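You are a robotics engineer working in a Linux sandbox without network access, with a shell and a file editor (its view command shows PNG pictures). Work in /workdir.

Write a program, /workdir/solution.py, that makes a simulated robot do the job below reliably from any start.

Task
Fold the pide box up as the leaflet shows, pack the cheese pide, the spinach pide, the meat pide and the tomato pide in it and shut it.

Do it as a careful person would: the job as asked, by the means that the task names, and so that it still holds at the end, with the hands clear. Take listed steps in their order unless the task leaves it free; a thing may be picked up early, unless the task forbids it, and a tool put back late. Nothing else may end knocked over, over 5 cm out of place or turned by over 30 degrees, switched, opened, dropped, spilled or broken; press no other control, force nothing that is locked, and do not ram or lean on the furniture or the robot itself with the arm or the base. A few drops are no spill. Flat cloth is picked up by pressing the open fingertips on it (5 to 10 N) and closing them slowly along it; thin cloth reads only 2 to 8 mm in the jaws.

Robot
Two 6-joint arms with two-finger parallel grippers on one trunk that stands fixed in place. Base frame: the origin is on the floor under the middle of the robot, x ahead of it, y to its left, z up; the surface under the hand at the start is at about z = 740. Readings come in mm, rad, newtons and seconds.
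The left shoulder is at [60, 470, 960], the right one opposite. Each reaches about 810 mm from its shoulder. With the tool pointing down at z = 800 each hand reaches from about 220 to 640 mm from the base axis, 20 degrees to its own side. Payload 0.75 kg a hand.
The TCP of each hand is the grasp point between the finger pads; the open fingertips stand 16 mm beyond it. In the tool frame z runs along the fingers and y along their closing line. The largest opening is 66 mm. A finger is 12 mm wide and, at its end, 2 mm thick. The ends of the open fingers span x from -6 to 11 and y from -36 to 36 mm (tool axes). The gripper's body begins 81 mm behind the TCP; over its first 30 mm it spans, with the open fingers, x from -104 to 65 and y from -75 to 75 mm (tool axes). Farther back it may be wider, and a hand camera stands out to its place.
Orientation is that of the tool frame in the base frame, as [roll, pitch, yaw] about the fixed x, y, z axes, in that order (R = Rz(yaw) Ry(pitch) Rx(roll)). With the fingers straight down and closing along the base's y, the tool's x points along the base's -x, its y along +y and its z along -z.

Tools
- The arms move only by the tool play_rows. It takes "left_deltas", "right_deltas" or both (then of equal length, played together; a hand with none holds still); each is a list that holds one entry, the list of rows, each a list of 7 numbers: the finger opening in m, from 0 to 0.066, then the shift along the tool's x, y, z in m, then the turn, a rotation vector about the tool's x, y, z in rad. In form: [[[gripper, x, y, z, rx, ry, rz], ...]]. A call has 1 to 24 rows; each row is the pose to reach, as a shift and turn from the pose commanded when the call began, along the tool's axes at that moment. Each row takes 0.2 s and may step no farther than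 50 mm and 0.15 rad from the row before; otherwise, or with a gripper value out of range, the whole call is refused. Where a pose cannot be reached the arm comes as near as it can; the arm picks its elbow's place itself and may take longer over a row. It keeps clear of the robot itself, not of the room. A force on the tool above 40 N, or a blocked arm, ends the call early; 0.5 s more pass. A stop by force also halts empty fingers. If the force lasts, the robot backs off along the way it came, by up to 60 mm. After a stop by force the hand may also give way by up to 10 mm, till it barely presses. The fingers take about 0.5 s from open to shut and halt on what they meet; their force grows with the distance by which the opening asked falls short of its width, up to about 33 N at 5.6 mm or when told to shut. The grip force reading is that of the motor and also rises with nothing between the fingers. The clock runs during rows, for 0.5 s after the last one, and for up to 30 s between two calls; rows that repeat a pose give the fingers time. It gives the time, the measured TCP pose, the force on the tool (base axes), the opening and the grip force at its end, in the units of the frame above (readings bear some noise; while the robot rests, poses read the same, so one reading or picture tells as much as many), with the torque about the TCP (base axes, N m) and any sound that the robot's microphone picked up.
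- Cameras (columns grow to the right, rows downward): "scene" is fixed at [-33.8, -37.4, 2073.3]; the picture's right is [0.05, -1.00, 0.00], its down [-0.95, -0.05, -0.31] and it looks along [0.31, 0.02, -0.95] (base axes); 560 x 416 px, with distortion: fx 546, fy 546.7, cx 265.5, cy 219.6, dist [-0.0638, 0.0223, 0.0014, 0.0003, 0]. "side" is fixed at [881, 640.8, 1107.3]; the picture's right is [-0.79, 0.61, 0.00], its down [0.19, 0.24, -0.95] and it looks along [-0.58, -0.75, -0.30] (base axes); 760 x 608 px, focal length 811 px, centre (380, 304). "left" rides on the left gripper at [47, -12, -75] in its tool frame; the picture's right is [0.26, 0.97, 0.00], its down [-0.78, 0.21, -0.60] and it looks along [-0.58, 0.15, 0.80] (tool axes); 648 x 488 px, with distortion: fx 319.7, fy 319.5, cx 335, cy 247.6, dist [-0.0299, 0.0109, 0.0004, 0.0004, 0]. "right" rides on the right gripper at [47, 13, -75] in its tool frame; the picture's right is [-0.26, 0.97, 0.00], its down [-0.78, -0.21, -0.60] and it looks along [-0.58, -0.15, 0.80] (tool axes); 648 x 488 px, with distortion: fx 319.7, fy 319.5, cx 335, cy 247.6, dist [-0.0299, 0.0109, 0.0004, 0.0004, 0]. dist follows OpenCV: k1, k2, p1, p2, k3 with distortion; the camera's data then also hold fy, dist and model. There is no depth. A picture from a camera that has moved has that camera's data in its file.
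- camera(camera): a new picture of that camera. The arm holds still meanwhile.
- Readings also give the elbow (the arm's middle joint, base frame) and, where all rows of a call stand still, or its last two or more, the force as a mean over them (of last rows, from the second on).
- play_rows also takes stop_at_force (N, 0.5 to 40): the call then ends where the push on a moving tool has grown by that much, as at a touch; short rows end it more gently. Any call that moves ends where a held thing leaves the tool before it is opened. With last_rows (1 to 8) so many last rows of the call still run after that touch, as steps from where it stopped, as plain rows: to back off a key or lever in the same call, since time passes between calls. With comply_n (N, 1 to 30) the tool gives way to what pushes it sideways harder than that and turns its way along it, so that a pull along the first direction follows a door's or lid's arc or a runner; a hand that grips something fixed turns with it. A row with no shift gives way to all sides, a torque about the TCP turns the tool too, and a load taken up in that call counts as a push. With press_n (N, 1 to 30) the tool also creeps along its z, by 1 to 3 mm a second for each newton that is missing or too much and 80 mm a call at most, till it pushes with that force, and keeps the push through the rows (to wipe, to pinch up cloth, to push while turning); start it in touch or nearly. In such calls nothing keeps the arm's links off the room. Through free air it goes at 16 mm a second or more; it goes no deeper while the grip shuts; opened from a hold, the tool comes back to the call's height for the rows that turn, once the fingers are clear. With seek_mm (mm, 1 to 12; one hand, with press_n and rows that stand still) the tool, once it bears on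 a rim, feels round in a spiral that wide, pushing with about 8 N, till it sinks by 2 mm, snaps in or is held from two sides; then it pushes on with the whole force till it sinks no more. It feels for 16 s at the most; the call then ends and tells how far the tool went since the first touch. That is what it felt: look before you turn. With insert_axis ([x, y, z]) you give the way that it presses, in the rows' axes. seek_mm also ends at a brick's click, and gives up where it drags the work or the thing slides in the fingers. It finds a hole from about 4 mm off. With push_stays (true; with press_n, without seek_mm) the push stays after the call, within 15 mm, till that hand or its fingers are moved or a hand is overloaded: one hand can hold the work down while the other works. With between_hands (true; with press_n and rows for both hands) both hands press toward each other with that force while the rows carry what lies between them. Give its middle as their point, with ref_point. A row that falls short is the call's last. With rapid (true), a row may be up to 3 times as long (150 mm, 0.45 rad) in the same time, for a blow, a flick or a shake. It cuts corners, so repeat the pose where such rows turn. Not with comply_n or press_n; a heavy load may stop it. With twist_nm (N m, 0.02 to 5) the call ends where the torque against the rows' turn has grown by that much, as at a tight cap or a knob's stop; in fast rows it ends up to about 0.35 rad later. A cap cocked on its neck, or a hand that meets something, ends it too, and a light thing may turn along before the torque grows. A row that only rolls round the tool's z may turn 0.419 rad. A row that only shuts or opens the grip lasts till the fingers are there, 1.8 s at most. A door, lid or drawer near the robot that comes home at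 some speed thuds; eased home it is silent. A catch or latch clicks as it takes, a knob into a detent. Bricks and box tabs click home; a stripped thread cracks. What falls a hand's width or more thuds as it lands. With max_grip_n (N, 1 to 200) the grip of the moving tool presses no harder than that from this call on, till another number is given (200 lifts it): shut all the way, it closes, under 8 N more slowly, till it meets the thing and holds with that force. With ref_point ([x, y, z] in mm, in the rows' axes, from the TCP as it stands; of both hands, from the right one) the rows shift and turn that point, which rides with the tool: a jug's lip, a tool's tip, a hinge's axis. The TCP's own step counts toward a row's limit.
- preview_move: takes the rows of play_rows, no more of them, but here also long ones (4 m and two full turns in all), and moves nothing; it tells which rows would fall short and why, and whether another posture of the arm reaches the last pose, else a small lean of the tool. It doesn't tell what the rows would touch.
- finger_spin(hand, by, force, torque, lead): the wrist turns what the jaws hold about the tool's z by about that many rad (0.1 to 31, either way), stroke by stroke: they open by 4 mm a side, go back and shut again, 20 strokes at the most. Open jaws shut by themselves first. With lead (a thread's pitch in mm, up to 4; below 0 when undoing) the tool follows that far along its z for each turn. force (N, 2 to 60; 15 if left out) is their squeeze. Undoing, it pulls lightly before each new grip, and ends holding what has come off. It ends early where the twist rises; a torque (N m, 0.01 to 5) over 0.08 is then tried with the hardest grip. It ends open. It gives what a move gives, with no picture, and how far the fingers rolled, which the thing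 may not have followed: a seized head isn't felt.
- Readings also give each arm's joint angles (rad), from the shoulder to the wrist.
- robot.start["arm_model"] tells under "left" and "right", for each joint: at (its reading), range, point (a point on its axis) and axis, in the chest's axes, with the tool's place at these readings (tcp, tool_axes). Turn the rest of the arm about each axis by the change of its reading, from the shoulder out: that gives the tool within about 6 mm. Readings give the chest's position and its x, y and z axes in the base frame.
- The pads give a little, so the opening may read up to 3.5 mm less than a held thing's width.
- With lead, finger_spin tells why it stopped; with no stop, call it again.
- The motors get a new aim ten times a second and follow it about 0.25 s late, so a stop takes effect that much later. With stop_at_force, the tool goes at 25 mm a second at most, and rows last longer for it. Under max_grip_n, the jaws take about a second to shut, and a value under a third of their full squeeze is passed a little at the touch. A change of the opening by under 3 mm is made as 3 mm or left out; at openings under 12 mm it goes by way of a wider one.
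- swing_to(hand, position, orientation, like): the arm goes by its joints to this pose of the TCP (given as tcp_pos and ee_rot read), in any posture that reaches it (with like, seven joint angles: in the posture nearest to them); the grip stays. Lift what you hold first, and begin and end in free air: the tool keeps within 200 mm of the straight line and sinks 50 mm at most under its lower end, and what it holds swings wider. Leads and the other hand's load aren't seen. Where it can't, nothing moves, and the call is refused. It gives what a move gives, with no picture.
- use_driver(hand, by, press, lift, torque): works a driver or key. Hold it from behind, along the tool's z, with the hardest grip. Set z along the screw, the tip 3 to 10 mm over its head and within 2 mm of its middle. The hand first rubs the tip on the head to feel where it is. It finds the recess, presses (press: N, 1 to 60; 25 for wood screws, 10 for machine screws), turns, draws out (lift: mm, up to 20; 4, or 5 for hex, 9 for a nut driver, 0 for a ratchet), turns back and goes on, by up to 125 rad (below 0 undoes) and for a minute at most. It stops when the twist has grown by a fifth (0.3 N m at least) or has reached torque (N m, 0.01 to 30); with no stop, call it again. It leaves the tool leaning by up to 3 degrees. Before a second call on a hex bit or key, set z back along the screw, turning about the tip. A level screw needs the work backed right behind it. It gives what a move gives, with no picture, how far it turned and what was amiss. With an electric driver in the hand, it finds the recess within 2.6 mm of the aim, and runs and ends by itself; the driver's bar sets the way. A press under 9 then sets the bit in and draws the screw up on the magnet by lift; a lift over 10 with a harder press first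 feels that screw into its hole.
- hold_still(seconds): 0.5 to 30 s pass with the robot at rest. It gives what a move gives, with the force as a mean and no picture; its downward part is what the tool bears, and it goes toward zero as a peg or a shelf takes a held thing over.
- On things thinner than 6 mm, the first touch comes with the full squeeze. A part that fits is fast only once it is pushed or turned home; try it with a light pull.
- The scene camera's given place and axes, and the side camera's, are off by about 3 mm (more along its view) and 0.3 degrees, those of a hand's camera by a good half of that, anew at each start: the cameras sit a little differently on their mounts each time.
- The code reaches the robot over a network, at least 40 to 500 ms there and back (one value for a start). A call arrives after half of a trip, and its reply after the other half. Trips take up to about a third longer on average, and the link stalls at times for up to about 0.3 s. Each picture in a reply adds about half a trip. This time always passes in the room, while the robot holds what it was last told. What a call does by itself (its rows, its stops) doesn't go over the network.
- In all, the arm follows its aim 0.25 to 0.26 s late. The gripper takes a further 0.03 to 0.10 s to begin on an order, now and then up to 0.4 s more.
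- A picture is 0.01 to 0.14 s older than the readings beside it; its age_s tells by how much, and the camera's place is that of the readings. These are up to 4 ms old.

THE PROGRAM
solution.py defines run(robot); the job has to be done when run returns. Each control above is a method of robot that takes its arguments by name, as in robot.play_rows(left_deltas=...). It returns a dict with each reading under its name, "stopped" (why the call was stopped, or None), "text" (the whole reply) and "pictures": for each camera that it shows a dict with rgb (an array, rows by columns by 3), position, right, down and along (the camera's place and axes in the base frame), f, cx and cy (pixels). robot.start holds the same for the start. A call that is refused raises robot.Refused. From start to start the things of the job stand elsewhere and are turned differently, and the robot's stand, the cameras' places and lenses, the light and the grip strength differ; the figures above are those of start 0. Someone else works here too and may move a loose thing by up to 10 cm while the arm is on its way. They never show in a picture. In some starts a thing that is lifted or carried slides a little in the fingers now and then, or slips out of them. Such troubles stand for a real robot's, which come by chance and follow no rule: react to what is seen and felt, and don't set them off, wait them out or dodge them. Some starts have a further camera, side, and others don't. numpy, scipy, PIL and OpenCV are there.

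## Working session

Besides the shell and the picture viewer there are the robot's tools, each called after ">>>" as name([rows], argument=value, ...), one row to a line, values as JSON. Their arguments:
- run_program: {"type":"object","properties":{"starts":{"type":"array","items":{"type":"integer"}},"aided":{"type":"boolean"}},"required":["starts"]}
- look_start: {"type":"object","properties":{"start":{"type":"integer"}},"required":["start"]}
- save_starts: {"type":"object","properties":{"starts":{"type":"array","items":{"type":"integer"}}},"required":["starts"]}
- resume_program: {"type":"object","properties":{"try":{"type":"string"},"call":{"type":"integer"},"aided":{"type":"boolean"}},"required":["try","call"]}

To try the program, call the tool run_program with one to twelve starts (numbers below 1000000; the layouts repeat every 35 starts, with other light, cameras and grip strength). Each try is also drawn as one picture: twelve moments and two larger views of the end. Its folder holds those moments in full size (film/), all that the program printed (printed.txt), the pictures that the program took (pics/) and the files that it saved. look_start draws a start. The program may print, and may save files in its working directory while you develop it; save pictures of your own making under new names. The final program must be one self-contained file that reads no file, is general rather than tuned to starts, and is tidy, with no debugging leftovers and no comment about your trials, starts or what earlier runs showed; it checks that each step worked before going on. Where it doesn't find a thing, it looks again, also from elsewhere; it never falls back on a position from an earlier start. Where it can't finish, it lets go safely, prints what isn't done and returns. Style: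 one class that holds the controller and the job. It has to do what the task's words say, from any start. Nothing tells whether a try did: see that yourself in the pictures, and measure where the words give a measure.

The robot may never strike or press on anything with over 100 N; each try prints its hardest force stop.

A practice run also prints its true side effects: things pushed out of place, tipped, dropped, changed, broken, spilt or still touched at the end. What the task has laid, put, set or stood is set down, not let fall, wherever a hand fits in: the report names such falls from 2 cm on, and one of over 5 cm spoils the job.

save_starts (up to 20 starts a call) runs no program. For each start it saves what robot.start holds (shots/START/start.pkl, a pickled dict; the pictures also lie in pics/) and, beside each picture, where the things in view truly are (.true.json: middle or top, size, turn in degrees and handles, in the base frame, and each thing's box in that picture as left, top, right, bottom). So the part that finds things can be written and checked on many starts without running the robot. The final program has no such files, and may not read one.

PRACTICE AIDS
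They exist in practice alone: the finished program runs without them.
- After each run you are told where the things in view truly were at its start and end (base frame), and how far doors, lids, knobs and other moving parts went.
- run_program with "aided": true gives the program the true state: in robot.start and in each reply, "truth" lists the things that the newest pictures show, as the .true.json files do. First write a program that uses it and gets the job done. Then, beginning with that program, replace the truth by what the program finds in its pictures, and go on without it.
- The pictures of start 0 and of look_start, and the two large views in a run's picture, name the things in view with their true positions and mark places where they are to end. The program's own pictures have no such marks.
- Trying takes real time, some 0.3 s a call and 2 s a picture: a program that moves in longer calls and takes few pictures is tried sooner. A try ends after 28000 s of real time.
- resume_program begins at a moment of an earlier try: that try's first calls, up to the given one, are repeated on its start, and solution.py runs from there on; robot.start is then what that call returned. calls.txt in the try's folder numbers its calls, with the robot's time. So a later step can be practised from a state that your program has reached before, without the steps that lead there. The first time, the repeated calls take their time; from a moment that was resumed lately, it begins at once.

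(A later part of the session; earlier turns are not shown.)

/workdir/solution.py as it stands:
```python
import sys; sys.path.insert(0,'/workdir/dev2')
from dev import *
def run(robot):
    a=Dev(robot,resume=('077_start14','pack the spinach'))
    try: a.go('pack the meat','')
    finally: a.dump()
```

```bash
cd /workdir/dev2; cat eyes.py
```

```text
from geo import *


class Eyes:
    def start_estimate(self):
        self.state, spread = np.zeros(STATES), np.full(STATES, 0.15)
        self.mount, self.seen_from = {}, {}
        self.cast = {camera: np.zeros(2) for camera in MOUNT}
        self.tints = {camera: np.zeros(len(TINTS)) for camera in MOUNT}
        for hand in HANDS:
            spread[OFFSET[hand]] = vec(30, 20, 30, 50, 60, 60) / 1000
            spread[DRIFT[hand]] = DRIFT_SIZE
            spread[MOUNT[hand]] = vec(1.7, 1.7, 1.7, 0.003, 0.003, 0.003)
            position, tool = self.read_pose(hand)
            axes, place = told_view(self.reply['pictures'][hand])
            self.mount[hand] = tool.T @ axes, tool.T @ (place - position)
            self.seen_from[hand] = self.joints(hand)
        spread[MOUNT['scene']] = vec(4, 4, 6, 0.006, 0.006, 0.006)
        self.mount['scene'] = told_view(self.reply['pictures']['scene'])
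        self.doubt = np.diag(spread ** 2)

    def forget(self, part, spread, value=None):
        self.doubt[part, :] = self.doubt[:, part] = 0
        index = np.atleast_1d(np.arange(STATES)[part])
        self.doubt[index, index] = np.square(spread)
        if value is not None:
            self.state[part] = value

    def expect(self, crease, angle, spread=5):
        self.forget(FOLD[crease], spread, angle)

    def folds(self, state=None):
        state = self.state if state is None else state
        return {name: state[i] for name, i in FOLD.items()}

    def box_frame(self, state=None):
        x, y, yaw = (self.state if state is None else state)[BOX]
        return vec(x, y, TABLE), about('z', yaw)

    def error(self, hand, state=None):
        state = self.state if state is None else state
        return state[OFFSET[hand]] + state[DRIFT[hand]]

    def on_mount(self, camera, state):
        axes, place = self.mount[camera]
        error = state[MOUNT[camera]]
        return turn(error[3:]) @ axes, place + error[:3]

    def view(self, picture, state=None):
        state, camera = self.state if state is None else state, picture['camera']
        axes, place = self.on_mount(camera, state)
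        if camera == 'scene':
            return axes, place
        position, tool = forward(camera, picture['joints'] + self.error(camera, state))
        return tool @ axes, position + tool @ place

    def prepare(self, camera, picture):
        """Adds to a picture what the estimates need: the arm's joints and how far each pixel is card-coloured."""
        picture = dict(picture, camera=camera)
        if camera in HANDS:
            axes, place = told_view(picture)
            tool = axes @ self.mount[camera][0].T
            q = picture['joints'] = nudged(camera, self.joints(camera), place - tool @ self.mount[camera][1], tool)
            keep = np.exp(-np.abs(q - self.seen_from[camera]).max() / 0.5)
            self.seen_from[camera], part = q, DRIFT[camera]
            self.state[part] *= keep
            self.doubt[part, :] *= keep
            self.doubt[:, part] *= keep
            self.doubt[part, part] += np.diag(DRIFT_SIZE ** 2) * (1.02 - keep ** 2)
        rgb = cv2.GaussianBlur(picture['rgb'].astype(np.float32), (0, 0), 0.8) + 4
        picture['warmth'], picture['yellowness'] = np.log(rgb[..., 0] / rgb[..., 1]), np.log(rgb[..., 1] / rgb[..., 2])
        picture['light'] = rgb.mean(2) * self.open_view(picture)
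        return picture

    def open_view(self, picture):
        """Which pixels the robot's own stand, arms and fingers leave free."""
        camera, view, (height, width) = picture['camera'], self.view(picture), picture['rgb'].shape[:2]
        pixels = np.stack(np.meshgrid(np.arange(1.5, width, 4), np.arange(1.5, height, 4)), -1)
        way = unit(rays(picture, view, pixels))
        walls = (STAND[:, None] - view[1]) / way
        hidden = np.maximum(walls.min(0).max(1), 0) < walls.max(0).min(1)
        for hand in set(HANDS) - {camera}:
            position, tool, _, (shoulder, _, elbow, wrist, *_) = links(hand, self.joints(hand) + self.error(hand))
            balls = [(a + (b - a) * t, radius) for t in np.linspace(0, 1, 9)
                     for a, b, radius in ((shoulder, elbow, 45), (elbow, wrist, 42), (wrist, position - 70 * tool[:, 2], 42))]
            balls += [(position + tool @ point, radius) for point, radius in gripper_balls(self.opening(hand))]
            for centre, radius in balls:
                ahead = way @ (centre - view[1])
                hidden |= (ahead > 0) & (np.sum((centre - view[1]) ** 2) - ahead ** 2 < (radius + 4) ** 2)
        free = np.uint8(~hidden.reshape(pixels.shape[:2])).repeat(4, 0).repeat(4, 1)[:height, :width].copy()
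        if camera in HANDS:
            finger = np.vstack([FINGER_EDGE, [(-27, 6, -55), (21, 26, -42), (16, 4, -45), (5, 40, -45)]])
            for k in (-1, 1):
                corners = project(picture, self.on_mount(camera, self.state), (finger + [0, self.opening(camera) / 2, 0]) * [1, k, 1])
                hull = cv2.convexHull(np.int32(corners))
                cv2.polylines(cv2.fillConvexPoly(free, hull, 0), [hull], True, 0, 7)
        return free

    def refine(self, state, predict, measured, noise, softness):
        """The state that best fits the measurements and what was known before, its covariance, and the misfits."""
        size = np.sqrt(np.diag(self.doubt))
        misfit = measured - predict(state)
        slope = np.zeros((len(misfit), STATES))
        for i in predict.parts:
            nudge = np.eye(STATES)[i] * (1e-4 if size[i] < 0.1 else 1e-2)
            slope[:, i] = (predict(state + nudge) + misfit - measured) / nudge[i]
        best, left = state, misfit
        for _ in range(4):
            weight = min(1, 40 / max(len(misfit), 1)) / (noise ** 2 + (softness / 3) ** 2 + left ** 2 / 2)
            doubt = np.linalg.solve(np.eye(STATES) + self.doubt @ (slope.T * weight) @ slope, self.doubt)
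            best = self.state + doubt @ (slope.T * weight) @ (misfit + slope @ (state - self.state))
            left = misfit - slope @ (best - state)
        return best, (doubt + doubt.T) / 2, left

    def sight_fingers(self, hand, pictures):
        """Finds how a hand's camera sits on its mount from the outline of the open fingers."""
        lens = pictures[0]
        points, directions = along_outline(FINGER_EDGE, 2, 2)
        points = np.vstack([(points + [0, 33, 0]) * [1, k, 1] for k in (-1, 1)])
        directions = np.vstack([directions * [1, k, 1] for k in (-1, 1)])
        layers = [np.log(cv2.GaussianBlur(p['rgb'][..., i].astype(np.float32), (0, 0), 0.8) + 10)
                  for p in pictures for i in range(3)]
        state = self.state
        for span in (16, 10, 6, 3, 2):
            pixels = project(lens, self.on_mount(hand, state), points)
            normal = unit(project(lens, self.on_mount(hand, state), points + directions / 10) - pixels) @ [[0, -1], [1, 0]]
            offsets = np.arange(-span - 1, span + 1.1, 0.5)
            cuts = np.array([sample(layer, pixels[:, None] + offsets[:, None] * normal[:, None]) for layer in layers])
            shift, _ = peak_of(np.abs(cuts[..., 4:] - cuts[..., :-4]).mean(0), offsets[2:-2])

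            def predict(trial):
                return (project(lens, self.on_mount(hand, trial), points) * normal).sum(1)
            predict.parts = range(STATES)[MOUNT[hand]]
            state, doubt, _ = self.refine(state, predict, (pixels * normal).sum(1) + shift, 0.3, span - 2)
        self.state, self.doubt = state, doubt

    def panel_frames(self, state):
        origin, axes = self.box_frame(state)
        folds = self.folds(state)
        frames = [placed(name, folds) for name in PANELS]
        return np.array([origin + axes @ shift for shift, _ in frames]), np.array([axes @ fold for _, fold in frames])

    def skyline(self, picture, state):
        """The blank's edges that should show against the table: panel, point, pixel and outward direction."""
        view = self.view(picture, state)
        shifts, turns = self.panel_frames(state)
        axes = turns[RIM_PANEL]
        points = shifts[RIM_PANEL] + np.einsum('nij,nj->ni', axes, RIM_POINT)
        outward = np.einsum('nij,nj->ni', axes, RIM_OUTWARD)
        pixels = project(picture, view, points)
        normal = unit(project(picture, view, points + np.cross(axes[..., 2], outward)) - pixels + 1e-9) @ [[0, -1], [1, 0]]
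        normal *= np.where(((project(picture, view, points + outward) - pixels) * normal).sum(1) < 0, -1, 1)[:, None]
        face = np.sign(((project(picture, view, points + axes[..., 2]) - pixels) * normal).sum(1)) * CARD / 2
        points = points + axes[..., 2] * face[:, None]
        pixels = project(picture, view, points)
        depth = (points - view[1]) @ view[0][:, 2]
        clear = (depth > 40) & (np.abs(pixels - 300).max(1) < 600)
        for distance in (3, 7):
            direction = rays(picture, view, pixels + distance * normal)
            for shift, fold, (_, _, _, outline) in zip(shifts, turns, PANELS.values()):
                start, way = (view[1] - shift) @ fold, direction @ fold
                reach = (CARD / 2 - start[2]) / (way[:, 2] + 1e-9)
                hit = (start + way * reach[:, None])[:, None, :2] - outline
                sides = unit(np.roll(outline, -1, 0) - outline)
                clear &= (reach < 0) | ((hit[..., 1] * sides[:, 0] - hit[..., 0] * sides[:, 1]).min(1) < -0.8)
        return (RIM_PANEL[clear], (RIM_POINT + face[:, None] * UP)[clear], pixels[clear], normal[clear], depth[clear])

    def cardness(self, picture):
        """1 where a pixel has the colour of card, -1 where it has that of the table."""
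        if 'cardness' not in picture:
            grid = np.stack(np.meshgrid(np.arange(190, 480, 6), np.arange(-400, 400, 6), TABLE), -1).reshape(-1, 3)
            pixels = project(picture, self.view(picture), grid)
            warmth, light = sample(picture['warmth'], pixels), sample(picture['light'], pixels)
            shade = 0.25 * np.median(light[light > 0]) if light.any() else 0
            counts = self.tints[picture['camera']]
            counts += np.exp(-((warmth[light > shade, None] - TINTS) / 0.025) ** 2).sum(0)
            paired = np.sqrt(counts) + np.sqrt(np.interp(TINTS - CARD_OVER_TABLE, TINTS, counts))
            picture['tint'] = TINTS[np.argmax(paired * (TINTS > 0.04))]
            picture['cardness'] = np.clip((picture['warmth'] - picture['tint'] + 0.1) / 0.09, -1, 1) * (picture['light'] > shade)
            bare = sample(picture['cardness'], pixels) < -0.99
            if bare.sum() > 300:
                colour = vec(np.median(warmth[bare]), np.median(sample(picture['yellowness'], pixels)[bare]))
                self.cast[picture['camera']] = colour - TABLE_COLOUR
        return picture['cardness']

    def sweep(self, picture, reach, spin):
        """The state with the blank shifted and turned to where its outline fits a picture best."""
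        view, cardness = self.view(picture), self.cardness(picture).astype(np.float32)
        _, _, pixels, normal, depth = self.skyline(picture, self.state)
        if len(pixels) < 10:
            return self.state
        cell = 3 if reach > 40 else 2
        origin, half = self.box_frame()[0], int((420 + reach) / cell)
        rim = at_height(picture, view, pixels, TABLE + 1)
        outward = unit(at_height(picture, view, pixels + normal, TABLE + 1) - rim)
        span = np.arange(-half, half + 1) * cell
        ground = np.stack(np.meshgrid(span, span, 1), -1)[:, :, 0] + origin
        ground = sample(cardness, project(picture, view, ground))
        card, table = (cv2.GaussianBlur(np.clip(k * ground, 0, 1), (0, 0), 1) for k in (1, -1))
        shifts = np.stack(np.meshgrid(*[np.arange(-int(reach / cell), int(reach / cell) + 1)] * 2), -1).reshape(-1, 2)
        best = (-np.inf, None)
        for angle in np.r_[0, steps(0, spin, 1.5), steps(0, -spin, 1.5)]:
            cells = [np.clip(np.rint((rim - origin + k * outward) @ about('z', angle).T / cell)[::2, :2].astype(int)
                             + half + shifts[:, None], 0, 2 * half) @ [1, 2 * half + 1] for k in (-3 * cell, 3 * cell)]
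            score = (card.take(cells[0]) * table.take(cells[1]) - 0.5 * table.take(cells[0])).sum(1)
            score -= 0.002 * (np.linalg.norm(shifts, axis=1) * cell + 3 * abs(angle))
            best = max(best, (score.max(), (*shifts[score.argmax()] * cell, angle)), key=lambda found: found[0])
        state = self.state.copy()
        state[BOX] += best[1]
        return state

    def fit(self, picture, state, span):
        """Fits the blank's outline to a picture. Gives state, covariance, and how many edge points were found and missed."""
        camera, cardness = picture['camera'], self.cardness(picture)
        for span in [s for s in (32, 22, 15, 10, 7) if s <= span] + [5, 3]:
            panel, point, pixels, normal, depth = self.skyline(picture, state)
            offsets = np.arange(-span - 3, span + 3.1, 0.5)
            cuts = pixels[:, None] + offsets[:, None] * normal[:, None]
            warmth, kind = sample(picture['warmth'], cuts, np.nan), sample(cardness, cuts)
            border = (kind[:, :-12] > 0.4) & (kind[:, 12:] < -0.4)
            shift, height = peak_of(np.where(border, np.nan_to_num(warmth[:, 4:-8] - warmth[:, 8:-4]), 0), offsets[6:-6])
            seen = height > 0.05

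            def predict(trial):
                shifts, turns = self.panel_frames(trial)
                points = shifts[panel[seen]] + np.einsum('nij,nj->ni', turns[panel[seen]], point[seen])
                return (project(picture, self.view(picture, trial), points) * normal[seen]).sum(1)
            parts = [MOUNT[camera], BOX] + ([OFFSET[camera], DRIFT[camera]] if camera in HANDS else [])
            predict.parts = [i for part in parts for i in range(STATES)[part]] + list(FOLD.values())
            noise = np.hypot(0.5, 0.3 * picture['f'] / depth[seen])
            state, doubt, misfit = self.refine(state, predict, ((pixels * normal).sum(1) + shift)[seen], noise, span - 3)
        found = np.zeros(len(panel), bool)
        found[seen] = np.abs(misfit) < 2.5 * noise
        inside, outside = (sample(cardness, pixels + k * normal) for k in (-4, 4))
        behind = at_height(picture, self.view(picture, state), pixels + 4 * normal, TABLE)[:, 0]
        bare = (behind > BARE_TABLE[0]) & (behind < BARE_TABLE[1])
        missed = ~found & ((inside < -0.6) | ((inside > 0.6) & (outside > 0.6) & bare))
        self.debug = pixels, found, missed, misfit  #dev
        return state, doubt, found.sum(), missed.sum()

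    def colour(self, picture, pixels):
        """Hue and saturation of some pixels, with the camera's colour cast taken out."""
        self.cardness(picture)
        colour = np.stack([sample(picture[layer], pixels) for layer in ('warmth', 'yellowness')], -1) - self.cast[picture['camera']]
        hue = np.degrees(np.arctan2(colour[..., 1], colour[..., 0]))
        saturation = np.linalg.norm(colour, axis=-1) * sample(np.float32(picture['light'] > 0), pixels)
        baked = (saturation > 0.43) & (np.abs(hue - CRUST_HUE) < 10)
        return hue + (CRUST_HUE - np.median(hue[baked]) if baked.sum() > 50 else 0), saturation

    def match_filling(self, picture, kind, middle, half, cell, floor, yaws, known):
        """Likeness and place of the spot in a rectangle that looks most like this pide, apart from the known ones."""
        def oval(offsets, yaw, size):
            radius = np.linalg.norm(offsets @ about('z', yaw)[:2, 1::-1] / (size[:2] / 2), axis=2)
            return np.clip(0.5 + (1 - radius) * size[1] / 2 / cell, 0, 1)
        margin = int(PIDE_SIZE[0] / 2 / cell) + 1
        x, y = (np.arange(-int(size / cell) - margin, int(size / cell) + margin + 1) * cell for size in half)
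        grid = np.stack(np.meshgrid(middle[0] + x, middle[1] + y, floor + FILLING_SIZE[2]), -1)[:, :, 0]
        hue, saturation = self.colour(picture, project(picture, self.view(picture), grid))
        vote = np.interp(hue, FILLINGS[kind], (-1, 1, 1, -1)) * np.interp(saturation, SATURATION, (0, 1))
        for place in known:
            vote = np.minimum(vote, 1 - oval(grid[..., :2] - place[:2], place[2], PIDE_SIZE + 12))
        local = np.stack(np.meshgrid(*[np.arange(-margin, margin + 1) * cell] * 2), -1)
        best = (-np.inf,)
        for yaw in yaws:
            core, whole = (oval(local, yaw, size) for size in (FILLING_SIZE, PIDE_SIZE))
            pattern = core / core.sum() - (whole - core) / (whole - core).sum()
            likeness = cv2.matchTemplate(np.float32(vote), np.float32(pattern), cv2.TM_CCORR) / 2
            row, column = np.unravel_index(likeness.argmax(), likeness.shape)
            best = max(best, (likeness[row, column], *grid[row + margin, column + margin, :2], yaw))
        return best[0], vec(*best[1:])

    def spot_pide(self, picture, kind, middle, half, floor, known=()):
        """The place of a pide with this kind's colour that lies on a floor within a rectangle, or None."""
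        _, place = self.match_filling(picture, kind, middle, half, 3, floor, range(-90, 90, 10), known)
        likeness, place = self.match_filling(picture, kind, place, (8, 8), 1, floor, place[2] + np.arange(-7, 8), known)
        self.log_pide(picture, kind, likeness, place, floor)  #dev
        return place if likeness > LIKENESS else None

    def redness(self, picture, place):
        """By how much red outshines green in the filling of a pide on the board."""
        line = vec(*place[:2], BOARD + FILLING_SIZE[2]) + np.outer(np.arange(-35, 36), about('z', place[2])[:, 1])
        rgb = picture['rgb'].astype(float)
        return np.median(sample(rgb[..., 0] - rgb[..., 1], project(picture, self.view(picture), line)))
```

```bash
cd /workdir/dev2; cat arms.py; cat whole.py; cat res.sh; cat o.sh
```

```text
from geo import *


class Arms:
    def start_arms(self):
        self.command = {hand: self.read_pose(hand) for hand in HANDS}
        self.aim = {hand: self.joints(hand) for hand in HANDS}
        self.asked = {hand: self.opening(hand) for hand in HANDS}
        self.load, self.trend, self.rubbing = ({hand: np.zeros(6) for hand in HANDS} for _ in range(3))
        self.clicked = False
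        self.trim = {hand: np.zeros(12) for hand in HANDS}
        self.trim_doubt = {hand: np.diag((vec(6, 6, 6, 10, 10, 5, 1, 5, 4, 2, 2, 1, 1, 3, 2, 1, 1, 1) / 1000) ** 2)
                           for hand in HANDS}

    def read_pose(self, hand):
        return vec(*self.reply[hand + '_tcp_pos']), Rotation.from_euler('xyz', self.reply[hand + '_ee_rot']).as_matrix()

    def joints(self, hand):
        q = np.array(self.reply[hand + '_joint angles'])[[0, 1, 3, 4, 5, 6]] * JOINT_SIGN[hand]
        return (q + nudged(hand, q, *self.read_pose(hand))) / 2

    def opening(self, hand):
        return self.reply[hand + '_finger_gap']

    def pose(self, hand):
        return forward(hand, self.joints(hand) + self.error(hand))

    def goal(self, hand):
        return forward(hand, self.aim[hand] + self.error(hand))

    def force(self, hand):
        """The force on the fingers in the box's frame, with the joints' friction taken out."""
        slope = jacobian(hand, self.joints(hand))
        torques = slope.T @ np.r_[self.reply[hand + '_wrist_force'], self.reply[hand + '_torque']] + FRICTION * self.rubbing[hand]
        weight = 1 / (0.4 * FRICTION + 0.1)
        return np.linalg.lstsq(slope[:3].T * weight[:, None], torques * weight, rcond=None)[0] @ self.box_frame()[1]

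    def fingertip(self, hand, finger=0):
        """Where a fingertip, or the middle between the two, is in the box's frame."""
        (position, tool), (origin, axes) = self.pose(hand), self.box_frame()
        return (position + tool @ (TIP + vec(0, finger * self.opening(hand) / 2, 0)) - origin) @ axes

    def waypoint(self, tip, tool, opening, finger=0, push=(0, 0, 0)):
        """The pose, opening and load that put a fingertip, or the middle between the two, at a point of the box's frame."""
        origin, axes = self.box_frame()
        tool, force = axes @ tool, axes @ vec(*push)
        arm = tool @ (TIP + vec(0, finger * opening / 2, 0))
        return origin + axes @ vec(*tip) - arm, tool, opening, np.r_[force, np.cross(arm, force) / 1000]

    def line(self, hand, waypoints, pace=35, spin=7):
        """A path of straight pieces, with at most pace mm and spin degrees to a row."""
        path, last = [], (*self.goal(hand), self.asked[hand], self.load[hand])
        for waypoint in waypoints:
            shift, swing = waypoint[0] - last[0], rotvec(last[1].T @ waypoint[1])
            size = max(np.linalg.norm(shift) / pace, np.degrees(np.linalg.norm(swing)) / spin,
                       np.linalg.norm(waypoint[3] - last[3]) / 6, 0.5)
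            for t in steps(0, 1, 1 / size):
                q = inverse(hand, last[0] + t * shift, last[1] @ turn(t * swing)) - self.error(hand)
                path.append((q, last[2] + t * (waypoint[2] - last[2]), last[3] + t * (waypoint[3] - last[3])))
            last = waypoint
        return path

    def arc(self, hand, waypoint):
        """A path through free air that is straight in the joints."""
        first, last = self.aim[hand], inverse(hand, *waypoint[:2]) - self.error(hand)
        size = max(np.linalg.norm(waypoint[0] - self.goal(hand)[0]) / 40, np.abs(last - first).max() / 0.125, 0.5)
        return [(first + t * (last - first), waypoint[2], NO_LOAD) for t in steps(0, 1, 1 / size)]

    def commands(self, hand, path):
        """The poses to command for a path, allowing for sag, friction and load."""
        poses, self.trend[hand] = [], np.zeros(6)
        for q, opening, load in path:
            give = jacobian(hand, q).T @ load / STIFFNESS
            step = np.clip((q - self.aim[hand]) / 0.0015, -1, 1)
            if step.any() or not self.trend[hand].any():
                self.trend[hand] = step + (1 - np.abs(step)) * np.clip(give / 0.008, -1, 1)
            self.aim[hand], self.asked[hand], self.load[hand] = q, opening, load
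            sag, band = slack(hand, q)
            q = q + give - sag - self.trim[hand][:6] + (band + self.trim[hand][6:]) * self.trend[hand]
            self.check(hand, q, opening)  #dev
            if q[2] < STRAIGHTEST:
                q = inverse(hand, *forward(hand, q), STRAIGHTEST)
            poses.append((*forward(hand, np.clip(q, -JOINT_LIMITS, JOINT_LIMITS)), opening))
        return poses

    def play(self, paths, free=False, rest=0, carrying=False, **options):
        """Plays the hands' paths together; free ones touch nothing. False if what was being carried is lost.

        The robot also stops when card passes out from between the jaws; the paths then go on."""
        length = max(map(len, paths.values())) + rest
        poses = {hand: self.commands(hand, path + path[-1:] * (length - len(path))) for hand, path in paths.items()}
        before = {hand: self.joints(hand) for hand in paths}
        rows, restarts = [{hand: poses[hand][i] for hand in paths} for i in range(length)], 0
        while rows:
            rows = self.within_limits(rows)
            count = -(-len(rows) // -(-len(rows) // 24))
            stopped = self.send(rows[:count], options)
            if stopped and 'left the tool' in stopped and not carrying and restarts < 5:
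                count, restarts = int(re.search(r'\d+|$', stopped)[0] or count) - 1, restarts + 1
            elif stopped:
                for hand in paths:
                    self.aim[hand], self.load[hand] = self.joints(hand), NO_LOAD
                self.require(carrying and 'left the tool' in stopped, stopped)
                return False
            rows = rows[count:]
        for hand in paths:
            moved = np.abs(self.joints(hand) - before[hand])
            kept = self.rubbing[hand] * (self.rubbing[hand] * self.trend[hand] > 0)
            self.rubbing[hand] = np.where(moved > 0.002, self.trend[hand], kept)
            self.log_move(hand, moved, free)  #dev
            if free:
                self.learn(hand, moved)
        return True

    def within_limits(self, targets):
        """Rows that lead through these poses in steps that the robot accepts."""
        rows, last = [], self.command
        for target in targets:
            moves = {hand: (pose[0] - last[hand][0], rotvec(last[hand][1].T @ pose[1])) for hand, pose in target.items()}
            size = max(max(np.linalg.norm(shift) / 49, np.linalg.norm(swing) / 0.147, 0.5) for shift, swing in moves.values())
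            rows += [{hand: (last[hand][0] + t * shift, last[hand][1] @ turn(t * swing), target[hand][2])
                      for hand, (shift, swing) in moves.items()} for t in steps(0, 1, 1 / size)]
            last = target
        return rows

    def send(self, rows, options):
        """One call of play_rows. Gives the reason if it ended early."""
        deltas = {}
        for hand in rows[0]:
            position, tool = self.command[hand]
            deltas[hand + '_deltas'] = [[[float(np.clip(row[hand][2], 0, 66)) / 1000, *(row[hand][0] - position) @ tool / 1000,
                                          *rotvec(tool.T @ row[hand][1])] for row in rows]]
            self.command[hand] = rows[-1][hand][:2]
            spread = np.eye(18)
            spread[:3, 3:6] = np.cross(np.eye(3), self.command[hand][0] - position).T / 1000
            self.trim_doubt[hand] = spread @ self.trim_doubt[hand] @ spread.T
        self.hear(self.robot.play_rows(**deltas, **options))
        stopped = self.reply['stopped']
        if stopped or 'out of reach' in self.reply['text']:
            self.note('   RESET', stopped or self.reply['text'][:300])  #dev
            for hand in HANDS if stopped else rows[0]:
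                self.command[hand] = self.read_pose(hand)
                self.trim_doubt[hand][:6, :6] += LOST_COMMAND / 25
            for hand in set(HANDS) - set(rows[0]):
                if stopped and self.load[hand].any():
                    self.play({hand: [(self.aim[hand], self.asked[hand], self.load[hand])]})
        return stopped

    def hear(self, reply):
        self.reply = reply
        self.clicked = self.clicked or 'click' in reply['text']
        self.log_call()  #dev

    def learn(self, hand, moved):
        """Corrects the record of the commanded pose, and the sag and friction, from where a free move ended."""
        q, doubt = self.joints(hand), self.trim_doubt[hand]
        miss = q - self.aim[hand]
        doubt[6:12, 6:12] += np.diag(vec(0.5, 2, 2, 0.5, 1, 0.5) / 1000) ** 2 * min(1, moved[:3].max() / 0.3)
        slope = np.c_[np.linalg.pinv(jacobian(hand, q), 0.01), np.eye(6), -np.diag(self.trend[hand])]
        sliding = (moved > 0.004) & (np.abs(self.trend[hand]) > 0.99)
        noise = np.diag(np.where(sliding, vec(1.5, 1.5, 2, 3, 2.5, 3), vec(4, 15, 10, 5, 6, 5)) / 1000) ** 2
        idle = vec(0, 0, 0, 1, 0, -np.cos(q[4])) * 0.004 / (np.sin(q[4]) ** 2 + 0.02)
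        noise += np.outer(idle, idle)
        if miss @ np.linalg.solve(slope @ doubt @ slope.T + noise, miss) > 30:
            doubt[:6, :6] += LOST_COMMAND
            self.note('   lost command', hand, miss * 1000)  #dev
        gain = doubt @ slope.T @ np.linalg.inv(slope @ doubt @ slope.T + noise)
        change, (position, tool) = gain @ miss, self.command[hand]
        self.trim_doubt[hand] = doubt - gain @ slope @ doubt
        self.command[hand] = position + change[:3] * 1000, turn(change[3:6]) @ tool
        self.trim[hand] = self.trim[hand] + change[6:]

    def move(self, hand, waypoints, pace=35, spin=7, **options):
        return self.play({hand: self.line(hand, waypoints, pace, spin)}, **options)

    def wait(self, seconds):
        self.hear(self.robot.hold_still(seconds=seconds))

    def wait_until(self, condition, seconds):
        for _ in range(seconds // 3):
            if not condition():
                self.wait(3)

    def fly(self, hand, waypoint):
        return self.play({hand: self.arc(hand, waypoint)}, free=True)

    def settle(self, hand, waypoint):
        """Goes to a waypoint through free air, and once more if the hand is not quite there."""
        self.move(hand, [waypoint], 15, free=True)
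        for _ in range(2):
            self.note('      settle', hand, self.pose(hand)[0] - waypoint[0])  #dev
            if np.linalg.norm(self.pose(hand)[0] - waypoint[0]) < 1.3:
                break
            self.aim[hand] = self.joints(hand)
            self.move(hand, [waypoint], free=True)

    def withdrawal(self, hand, height, opening=None):
        """A path that takes the load off a hand and then raises it."""
        position, tool = self.goal(hand)
        if self.load[hand].any():
            position = self.pose(hand)[0]
        rises = [(rise, self.asked[hand]) for rise in (0, min(12, height), min(24, height))]
        return self.line(hand, [(position + rise * UP, tool, opening, NO_LOAD)
                                for rise, opening in rises + [(height, self.asked[hand] if opening is None else opening)]])

    def lift(self, hand, height, opening=None):
        self.play({hand: self.withdrawal(hand, height, opening)}, free=height > 30)
import sys; sys.path.insert(0,'/workdir/dev2')
from dev import *
def run(robot):
    a=Dev(robot)
    try: a.work()
    finally: a.dump()
#!/bin/bash
# res.sh TRY MARK FIRST [LAST]
cat > /workdir/solution.py <<EOT
import sys; sys.path.insert(0,'/workdir/dev2')
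from dev import *
def run(robot):
    a=Dev(robot,resume=('$1','$2'))
    try: a.go('$3','$4')
    finally: a.dump()
EOT
grep "MARK $2" /workdir/runs/$1*/out.txt
#!/bin/bash
# o.sh START [pattern] [width]: the last run's log
d=$(ls -d /workdir/runs/*_start$1 | tail -1); echo $d; grep -E "${2:-.}" $d/out.txt | sed "s/  */ /g; s/\[ /[/g; s/'//g; s/; the commanded pose is now the measured one//; s/np.int64//g" | sed -E 's/FW(89|90) WT[0-9]+ IW[0-9]+ //g; s/ (ns|fs|nfe|ffe)(89|90|91)//g' | cut -c1-${3:-190}
```

```bash
cd /workdir/dev2; sed -n 1,330p job.py
```

```text
from geo import *


class Job:
    def __init__(self, robot):
        self.robot, self.reply = robot, robot.start
        self.holding, self.way_back, self.creasing = None, None, ()
        self.start_arms()
        self.start_estimate()

    def plan(self):
        sides = (FAR, NEAR)
        return [('find the blank', self.find_blank), ('calibrate the hands', self.calibrate),
                *((f'fold the {named(side, "side")} and its front ear', self.fold_side, side) for side in sides),
                ('fold and lock the front wall', self.close_front),
                *((f'fold the {named(side, "back ear")}', self.fold_back_ear, side) for side in sides),
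                ('raise the lid', self.raise_lid),
                *((f'fold the {named(side, "wing")}', self.fold_wing, side) for side in sides),
                ('fold the flap', self.fold_flap),
                *((f'pack the {kind} pide', self.pack, kind) for kind in FILLINGS),
                ('shut the lid', self.shut_lid)]

    def work(self):
        plan = self.plan()
        while plan and self.insist(*plan[0]):
            plan.pop(0)
        print('Not done: ' + '; '.join(name for name, *_ in plan) if plan else 'The box is folded, packed and shut.')

    def insist(self, name, step, *arguments):
        """Does a step. After a setback it lets go, takes stock and tries again."""
        self.creasing = ()
        for _ in range(ATTEMPTS):
            try:
                step(*arguments)
                self.mark(name)  #dev
                return True
            except (RuntimeError, self.robot.Refused) as trouble:
                print(f'Could not {name}: {trouble}')
                self.note('SETBACK', name, trouble)  #dev
                self.stand_clear()
                self.review()
                self.mark(f'setback {self.n}')  #dev
        return False

    def require(self, condition, trouble):
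        if not condition:
            raise RuntimeError(trouble)

    def stand_clear(self):
        """Puts back what is being carried, lets go of the box and takes both hands away."""
        def backing(hand, back, rise):
            position, tool = self.pose(hand)
            position = position - back * tool[:, 2]
            position[2] += np.clip(TABLE + 240 - position[2], 0, rise)
            return self.line(hand, [(position, tool, max(self.opening(hand), 24 * (rise > 0)), NO_LOAD)], 20)
        if self.way_back:
            with suppress(RuntimeError, self.robot.Refused):
                self.set_down(*self.way_back)
        self.holding = self.way_back = None
        for back, rise in ((0, 0), (0, 2), (40, 15), (0, 130)):
            with suppress(RuntimeError, self.robot.Refused):
                self.play({hand: backing(hand, back, rise) for hand in HANDS}, max_grip_n=200)
        with suppress(RuntimeError, self.robot.Refused):
            self.park(*HANDS)

    def park(self, *hands):
        self.play({hand: self.arc(hand, PARKED[hand]) for hand in hands}, free=True)

    # Looking

    def picture(self, camera):
        reply = self.robot.camera(camera=camera)
        self.log_picture(camera, reply)  #dev
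        return self.prepare(camera, reply['pictures'][camera])

    def viewpoints(self):
        """Pictures of the table: the scene's, then those of each hand from several places above it."""
        yield self.picture('scene')
        for hand in HANDS:
            for aside in (300, 90):
                self.fly(hand, (vec(330, -SIGN[hand] * aside, TABLE + 270), DOWN, 66))
                yield self.picture(hand)
            self.park(hand)

    def absorb(self, picture, reach=0, span=10):
        """Takes a picture into the estimate if the blank shows in it within reach of where it is expected."""
        start = self.sweep(picture, reach, reach / 5) if reach else self.state
        state, doubt, found, missed = self.fit(picture, start, span)
        good = found >= 15 and missed < 0.2 * found
        self.log_fit(picture, state, doubt, found, missed, good)  #dev
        if good:
            self.state, self.doubt = state, doubt
        return good

    def look(self, camera, reach=0, span=10):
        return self.absorb(self.picture(camera), reach, span)

    def loosen(self, shift, spin):
        """Allows for the blank having slid by about so many mm and degrees."""
        self.doubt[BOX, BOX] += np.diag(vec(shift, shift, spin) ** 2)

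    def judge(self, picture, guesses, span):
        """Adopts the guess at some fold angles that a picture bears out best; the first has the benefit of the doubt."""
        before, verdicts = (self.state, self.doubt), []
        for guess in guesses:
            self.state, self.doubt = before[0].copy(), before[1].copy()
            for crease, angle in guess.items():
                self.expect(crease, angle, 8)
            _, _, found, missed = self.fit(picture, self.state, span)
            verdicts.append((found - 2 * missed + 20 * (not verdicts), self.state, self.doubt))
        self.note('  judge', [v[0] for v in verdicts])  #dev
        _, self.state, self.doubt = max(verdicts, key=lambda verdict: verdict[0])
        self.absorb(picture, span=span)

    def stands(self, angles):
        return all(abs(self.folds()[crease] - angle) < 24 for crease, angle in angles.items())

    def confirm(self, camera, angles, span=15):
        """Looks whether creases have come to these angles or stand as they did before."""
        self.judge(self.picture(camera), (angles, {crease: self.folds()[crease] for crease in angles}), span)
        self.require(self.stands(angles), 'the fold has not held')

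    def was_moved(self):
        """Whether the box is no longer where it was; if so, the estimate follows it."""
        picture, state, doubt = self.picture('scene'), self.state.copy(), self.doubt.copy()
        place = self.sweep(picture, 115, 24)[BOX]
        self.note('  swept', place - state[BOX])  #dev
        if apart(place, state[BOX]) > 9:
            self.forget(BOX, (20, 20, 6), place)
            if self.absorb(picture, span=7) and apart(self.state[BOX], state[BOX]) > 7:
                return True
            self.state, self.doubt = state, doubt
        return False

    def check_place(self):
        self.require(not self.was_moved(), 'the box has been moved')

    def review(self):
        """Finds the box again, and the angles of the creases that were being worked."""
        self.was_moved()
        self.loosen(3, 1.5)
        picture = self.picture('scene')
        for crease in self.creasing:
            self.judge(picture, [{crease: angle} for angle in (self.folds()[crease], 0, 30, 60, 88)], 7)

    def find_blank(self):
        self.forget(BOX, (100, 100, 30), WORK_MIDDLE)
        self.require(any(self.absorb(picture, 170, 7) for picture in self.viewpoints()), 'it is not in sight')

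    def calibrate(self):
        """Shows the blank to both hand cameras from several sides, to find where the hands truly are."""
        pictures, centre = {hand: [] for hand in HANDS}, self.state[BOX][1]
        for x, aside, height, tilt, lean, roll in SURVEY:
            poses = {hand: (vec(x, k * max(k * centre + 120 + k * 60, 50) + k * aside, TABLE + height),
                            tilted(-k * tilt, lean, k * roll), 66) for hand, k in zip(HANDS, (1, -1))}
            self.play({hand: self.arc(hand, poses[hand]) for hand in HANDS}, free=True)
            for hand in HANDS:
                pictures[hand].append(self.picture(hand))
        self.check_place()
        for hand in HANDS:
            self.sight_fingers(hand, pictures[hand] + [self.robot.start['pictures'][hand]])
        doubt = self.doubt.copy()
        for reach in (90, 0):
            self.doubt = doubt.copy()
            used = [[self.absorb(picture, reach, 15) for picture in pair] for pair in zip(*pictures.values())]
        self.require(np.sum(used, 0).min() >= 2, 'the blank does not show well enough')

    # Moving and holding the box

    def bring(self, goal, slack):
        if apart(goal, self.state[BOX]) > slack:
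            if self.folds()['inner wall'] < 75:
                self.shove(goal)
            else:
                self.drag(goal)
                self.let_go('right')
            self.require(apart(goal, self.state[BOX]) < 20, 'the box has not slid to its place')

    def shove(self, goal):
        """Slides the blank to a place and turn under a fingertip of each hand."""
        spots, fingers = {'left': vec(20, 215, CARD), 'right': vec(20, -110, CARD)}, {'left': 1, 'right': -1}
        if self.folds()['front wall'] > 20:
            spots['right'][1] = -25
        origin, axes = self.box_frame()
        for point in spots.values():
            point += axes[0] * max(0, 280 - origin[0] - axes[0] @ point)
            point[0] = min(point[0], 85)

        def pressing(hand, height=0, push=(0, 0, 0)):
            tool = self.box_frame()[1].T @ tilted(-20 * fingers[hand])
            return self.waypoint(spots[hand] + height * UP, tool, 66, fingers[hand], push)
        self.play({hand: self.arc(hand, pressing(hand, 70)) for hand in HANDS}, free=True)
        self.check_place()
        for hand in HANDS:
            self.look(hand)
        self.play({hand: self.line(hand, [pressing(hand, 8)], 20) for hand in HANDS}, free=True)
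        self.play({hand: self.line(hand, [pressing(hand, 0, -8 * UP)], 4) for hand in HANDS})
        for _ in range(4):
            start, miss = self.state[BOX].copy(), goal - self.state[BOX]
            if apart(goal, start) < 4:
                break
            spots = {hand: self.fingertip(hand, fingers[hand]) for hand in HANDS}
            shift = vec(*miss[:2], 0) @ about('z', start[2])
            waypoints = {hand: [] for hand in HANDS}
            for t in steps(0, 1, 8 / np.linalg.norm(miss * (1, 1, 3))):
                self.state[BOX] = start + t * miss
                for hand in HANDS:
                    drag = unit((shift + np.radians(miss[2]) * np.cross(UP, spots[hand])) * (1, 1, 0))
                    waypoints[hand].append(pressing(hand, 0, 4 * drag - 8 * UP))
            self.play({hand: self.line(hand, waypoints[hand]) for hand in HANDS})
            self.loosen(12, 4)
            self.look('scene', 30, 5)
            for hand in HANDS:
                self.look(hand)
        self.play({hand: self.withdrawal(hand, 70) for hand in HANDS}, free=True)
        self.loosen(2, 1)

    def hold(self, hand, x, y, tool, force=14):
        """Presses the blank to the table with the closed fingertips."""
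        tip = vec(x, y, CARD + 1)
        self.fly(hand, self.waypoint(tip + 75 * UP, tool, 0))
        self.check_place()
        self.move(hand, [self.waypoint(tip + 10 * UP, tool, 0)], 20, free=True)
        self.move(hand, [self.waypoint(tip, tool, 0, push=-force * UP)], 4)
        self.status(hand, 0, 'holds')  #dev
        self.require(self.fingertip(hand)[2] < 15, 'the hand has not come down on the base')

    def drag(self, goal):
        """Takes the tray by its front wall and slides it to a place and turn. The right hand keeps its hold."""
        def astride(height, opening, push=(0, 0, 0)):
            return self.waypoint((20, -83, height), DOWN, opening, push=push)
        self.fly('right', astride(110, 66))
        self.check_place()
        self.look('right')
        self.move('right', [astride(66, 34), astride(29, 34)], 20, free=True)
        self.move('right', [astride(29, 0)], rest=1)
        self.status('right', 0, 'has front wall')  #dev
        self.require(5 < self.opening('right') < 14, 'the front wall is not in the jaws')
        start, miss, waypoints = self.state[BOX].copy(), goal - self.state[BOX], []
        for t in steps(0, 1, 12 / max(12, np.linalg.norm(miss * (1, 1, 4)))):
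            self.state[BOX] = start + t * miss
            waypoints.append(astride(29, 0))
        self.move('right', waypoints + [astride(29, 0, -5 * UP)])
        self.loosen(4, 2)
        self.holding = 'wall'

    def hold_base(self):
        """Has the right hand press the tray down while the left works on the lid."""
        if self.holding == 'wall':
            self.let_go('right')
        if self.holding != 'base':
            self.bring(REAR_WORK_PLACE, 20)
            self.hold('right', 0, 0, tilted(18), 20)
            self.holding = 'base'

    def let_go(self, hand):
        self.move(hand, [(*self.pose(hand), opening, NO_LOAD) for opening in (0, 0, 24, 24)])
        self.lift(hand, 70, 66)
        self.holding = None
        self.look(hand)

    def check_pinch(self, hand, panel):
        self.status(hand, 0, 'pinches ' + panel)  #dev
        self.require(0.8 < self.opening(hand) < 10, f'the {panel} is not in the jaws')

    # Getting hold of a panel that lies flat

    def prise(self, hand, panel, x, lean, peak):
        """Makes the edge of a flat panel stand off the table."""
        _, way, edge = extent(panel)
        for low, shift in NIPS:
            if self.folds()[panel] < 11:
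                self.nip(hand, panel, x, lean, peak, low, shift)
            self.move(hand, [self.waypoint((x, edge + 10 * way, 45), tilted(-35 * way, lean), 66, way)], free=True)
            self.expect(panel, sprung(peak) / 2, 12)
            if any(self.look(hand, span=span) for span in (32, 22)) and self.folds()[panel] >= 11:
                return
        raise RuntimeError(f'the {panel} stays flat')

    def nip(self, hand, panel, x, lean, peak, low, shift):
        """Nips a panel between its edge and the card behind its crease, and bends it up."""
        crease, way, edge = extent(panel)
        heel, rest = vec(x, crease - way * min(63 - abs(edge - crease), 5), CARD), sprung(peak)

        def spanning(angle, spare, height=0):
            chord = spot(panel, {panel: angle}, x, edge, low - CARD / 2) - heel
            tool = tilted(way * np.degrees(np.arctan2(chord[2], way * chord[1])), lean)
            span = min(66, np.linalg.norm(chord) + max(spare, 0))
            tip = heel + vec(0, way * shift, 5 * abs(cos_sin(lean)[1]) + height)
            position, tool, _, load = self.waypoint(tip, tool, span, -way, -20 * UP * (height == 0))
            return position, tool, span + min(spare, 0), load
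        self.fly(hand, spanning(0, 30, 70))
        self.look(hand)
        self.move(hand, [spanning(0, 3, 25)], 20, free=True)
        self.look(hand)
        self.settle(hand, spanning(0, 3, 7))
        self.move(hand, [spanning(0, 3, 0.5), spanning(0, 3)], 4)
        self.status(hand, -way, 'heel')  #dev
        self.move(hand, [spanning(0, 0), spanning(0, -7)], rest=2, max_grip_n=14)
        self.status(hand, -way, 'nipped')  #dev
        self.move(hand, [spanning(angle, -7) for angle in steps(0, peak, 4)])
        self.status(hand, -way, 'peak'); self.peek(hand)  #dev
        self.move(hand, [spanning(angle, -7) for angle in steps(peak, rest + 3, 5)] + [spanning(rest, spare) for spare in (-1, 4)],
                  max_grip_n=200)
        self.lift(hand, 35, 66)
        self.loosen(4, 2)

    def scoop(self, hand, panel, x, lean, depth, pinch=True):
        """Slips a finger under a raised edge, ever deeper as it lifts it, and closes the jaws on the panel."""
        _, way, edge = extent(panel)
        tool, height = tilted(-35 * way, lean), spot(panel, self.folds(), x, edge, -CARD / 2)[2]

        def rim(angle):
            return spot(panel, bent(panel, angle), x, edge, -CARD / 2)

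        def under(angle, opening, back=0):
            room = (rim(angle)[2] - 2.5 - 5 * abs(cos_sin(lean)[1])) / -tool[2, 2]
            return self.waypoint(rim(angle) + min(depth, room) * tool[:, 2] + vec(0, way * back, 0), tool, opening, way)

        def jaws(angle):
            cos, sin = cos_sin(angle + 35)
            return (depth * cos + 3) / sin + 7 if pinch else 50
        rest = min(range(60), key=lambda angle: abs(rim(angle)[2] - height))
        position, *others = under(rest, 45, 12)
        self.move(hand, [(position + 25 * UP, *others)], free=True)
        self.move(hand, [(position, *others)], 10, free=True)
        self.status(hand, way, 'before edge')  #dev
        self.move(hand, [under(rest, 42)] + [under(angle, jaws(angle)) for angle in steps(rest, 55, 7)], 8)
        if pinch:
            self.move(hand, [(*under(55, CARD)[:2], 0, NO_LOAD)], rest=1)
```

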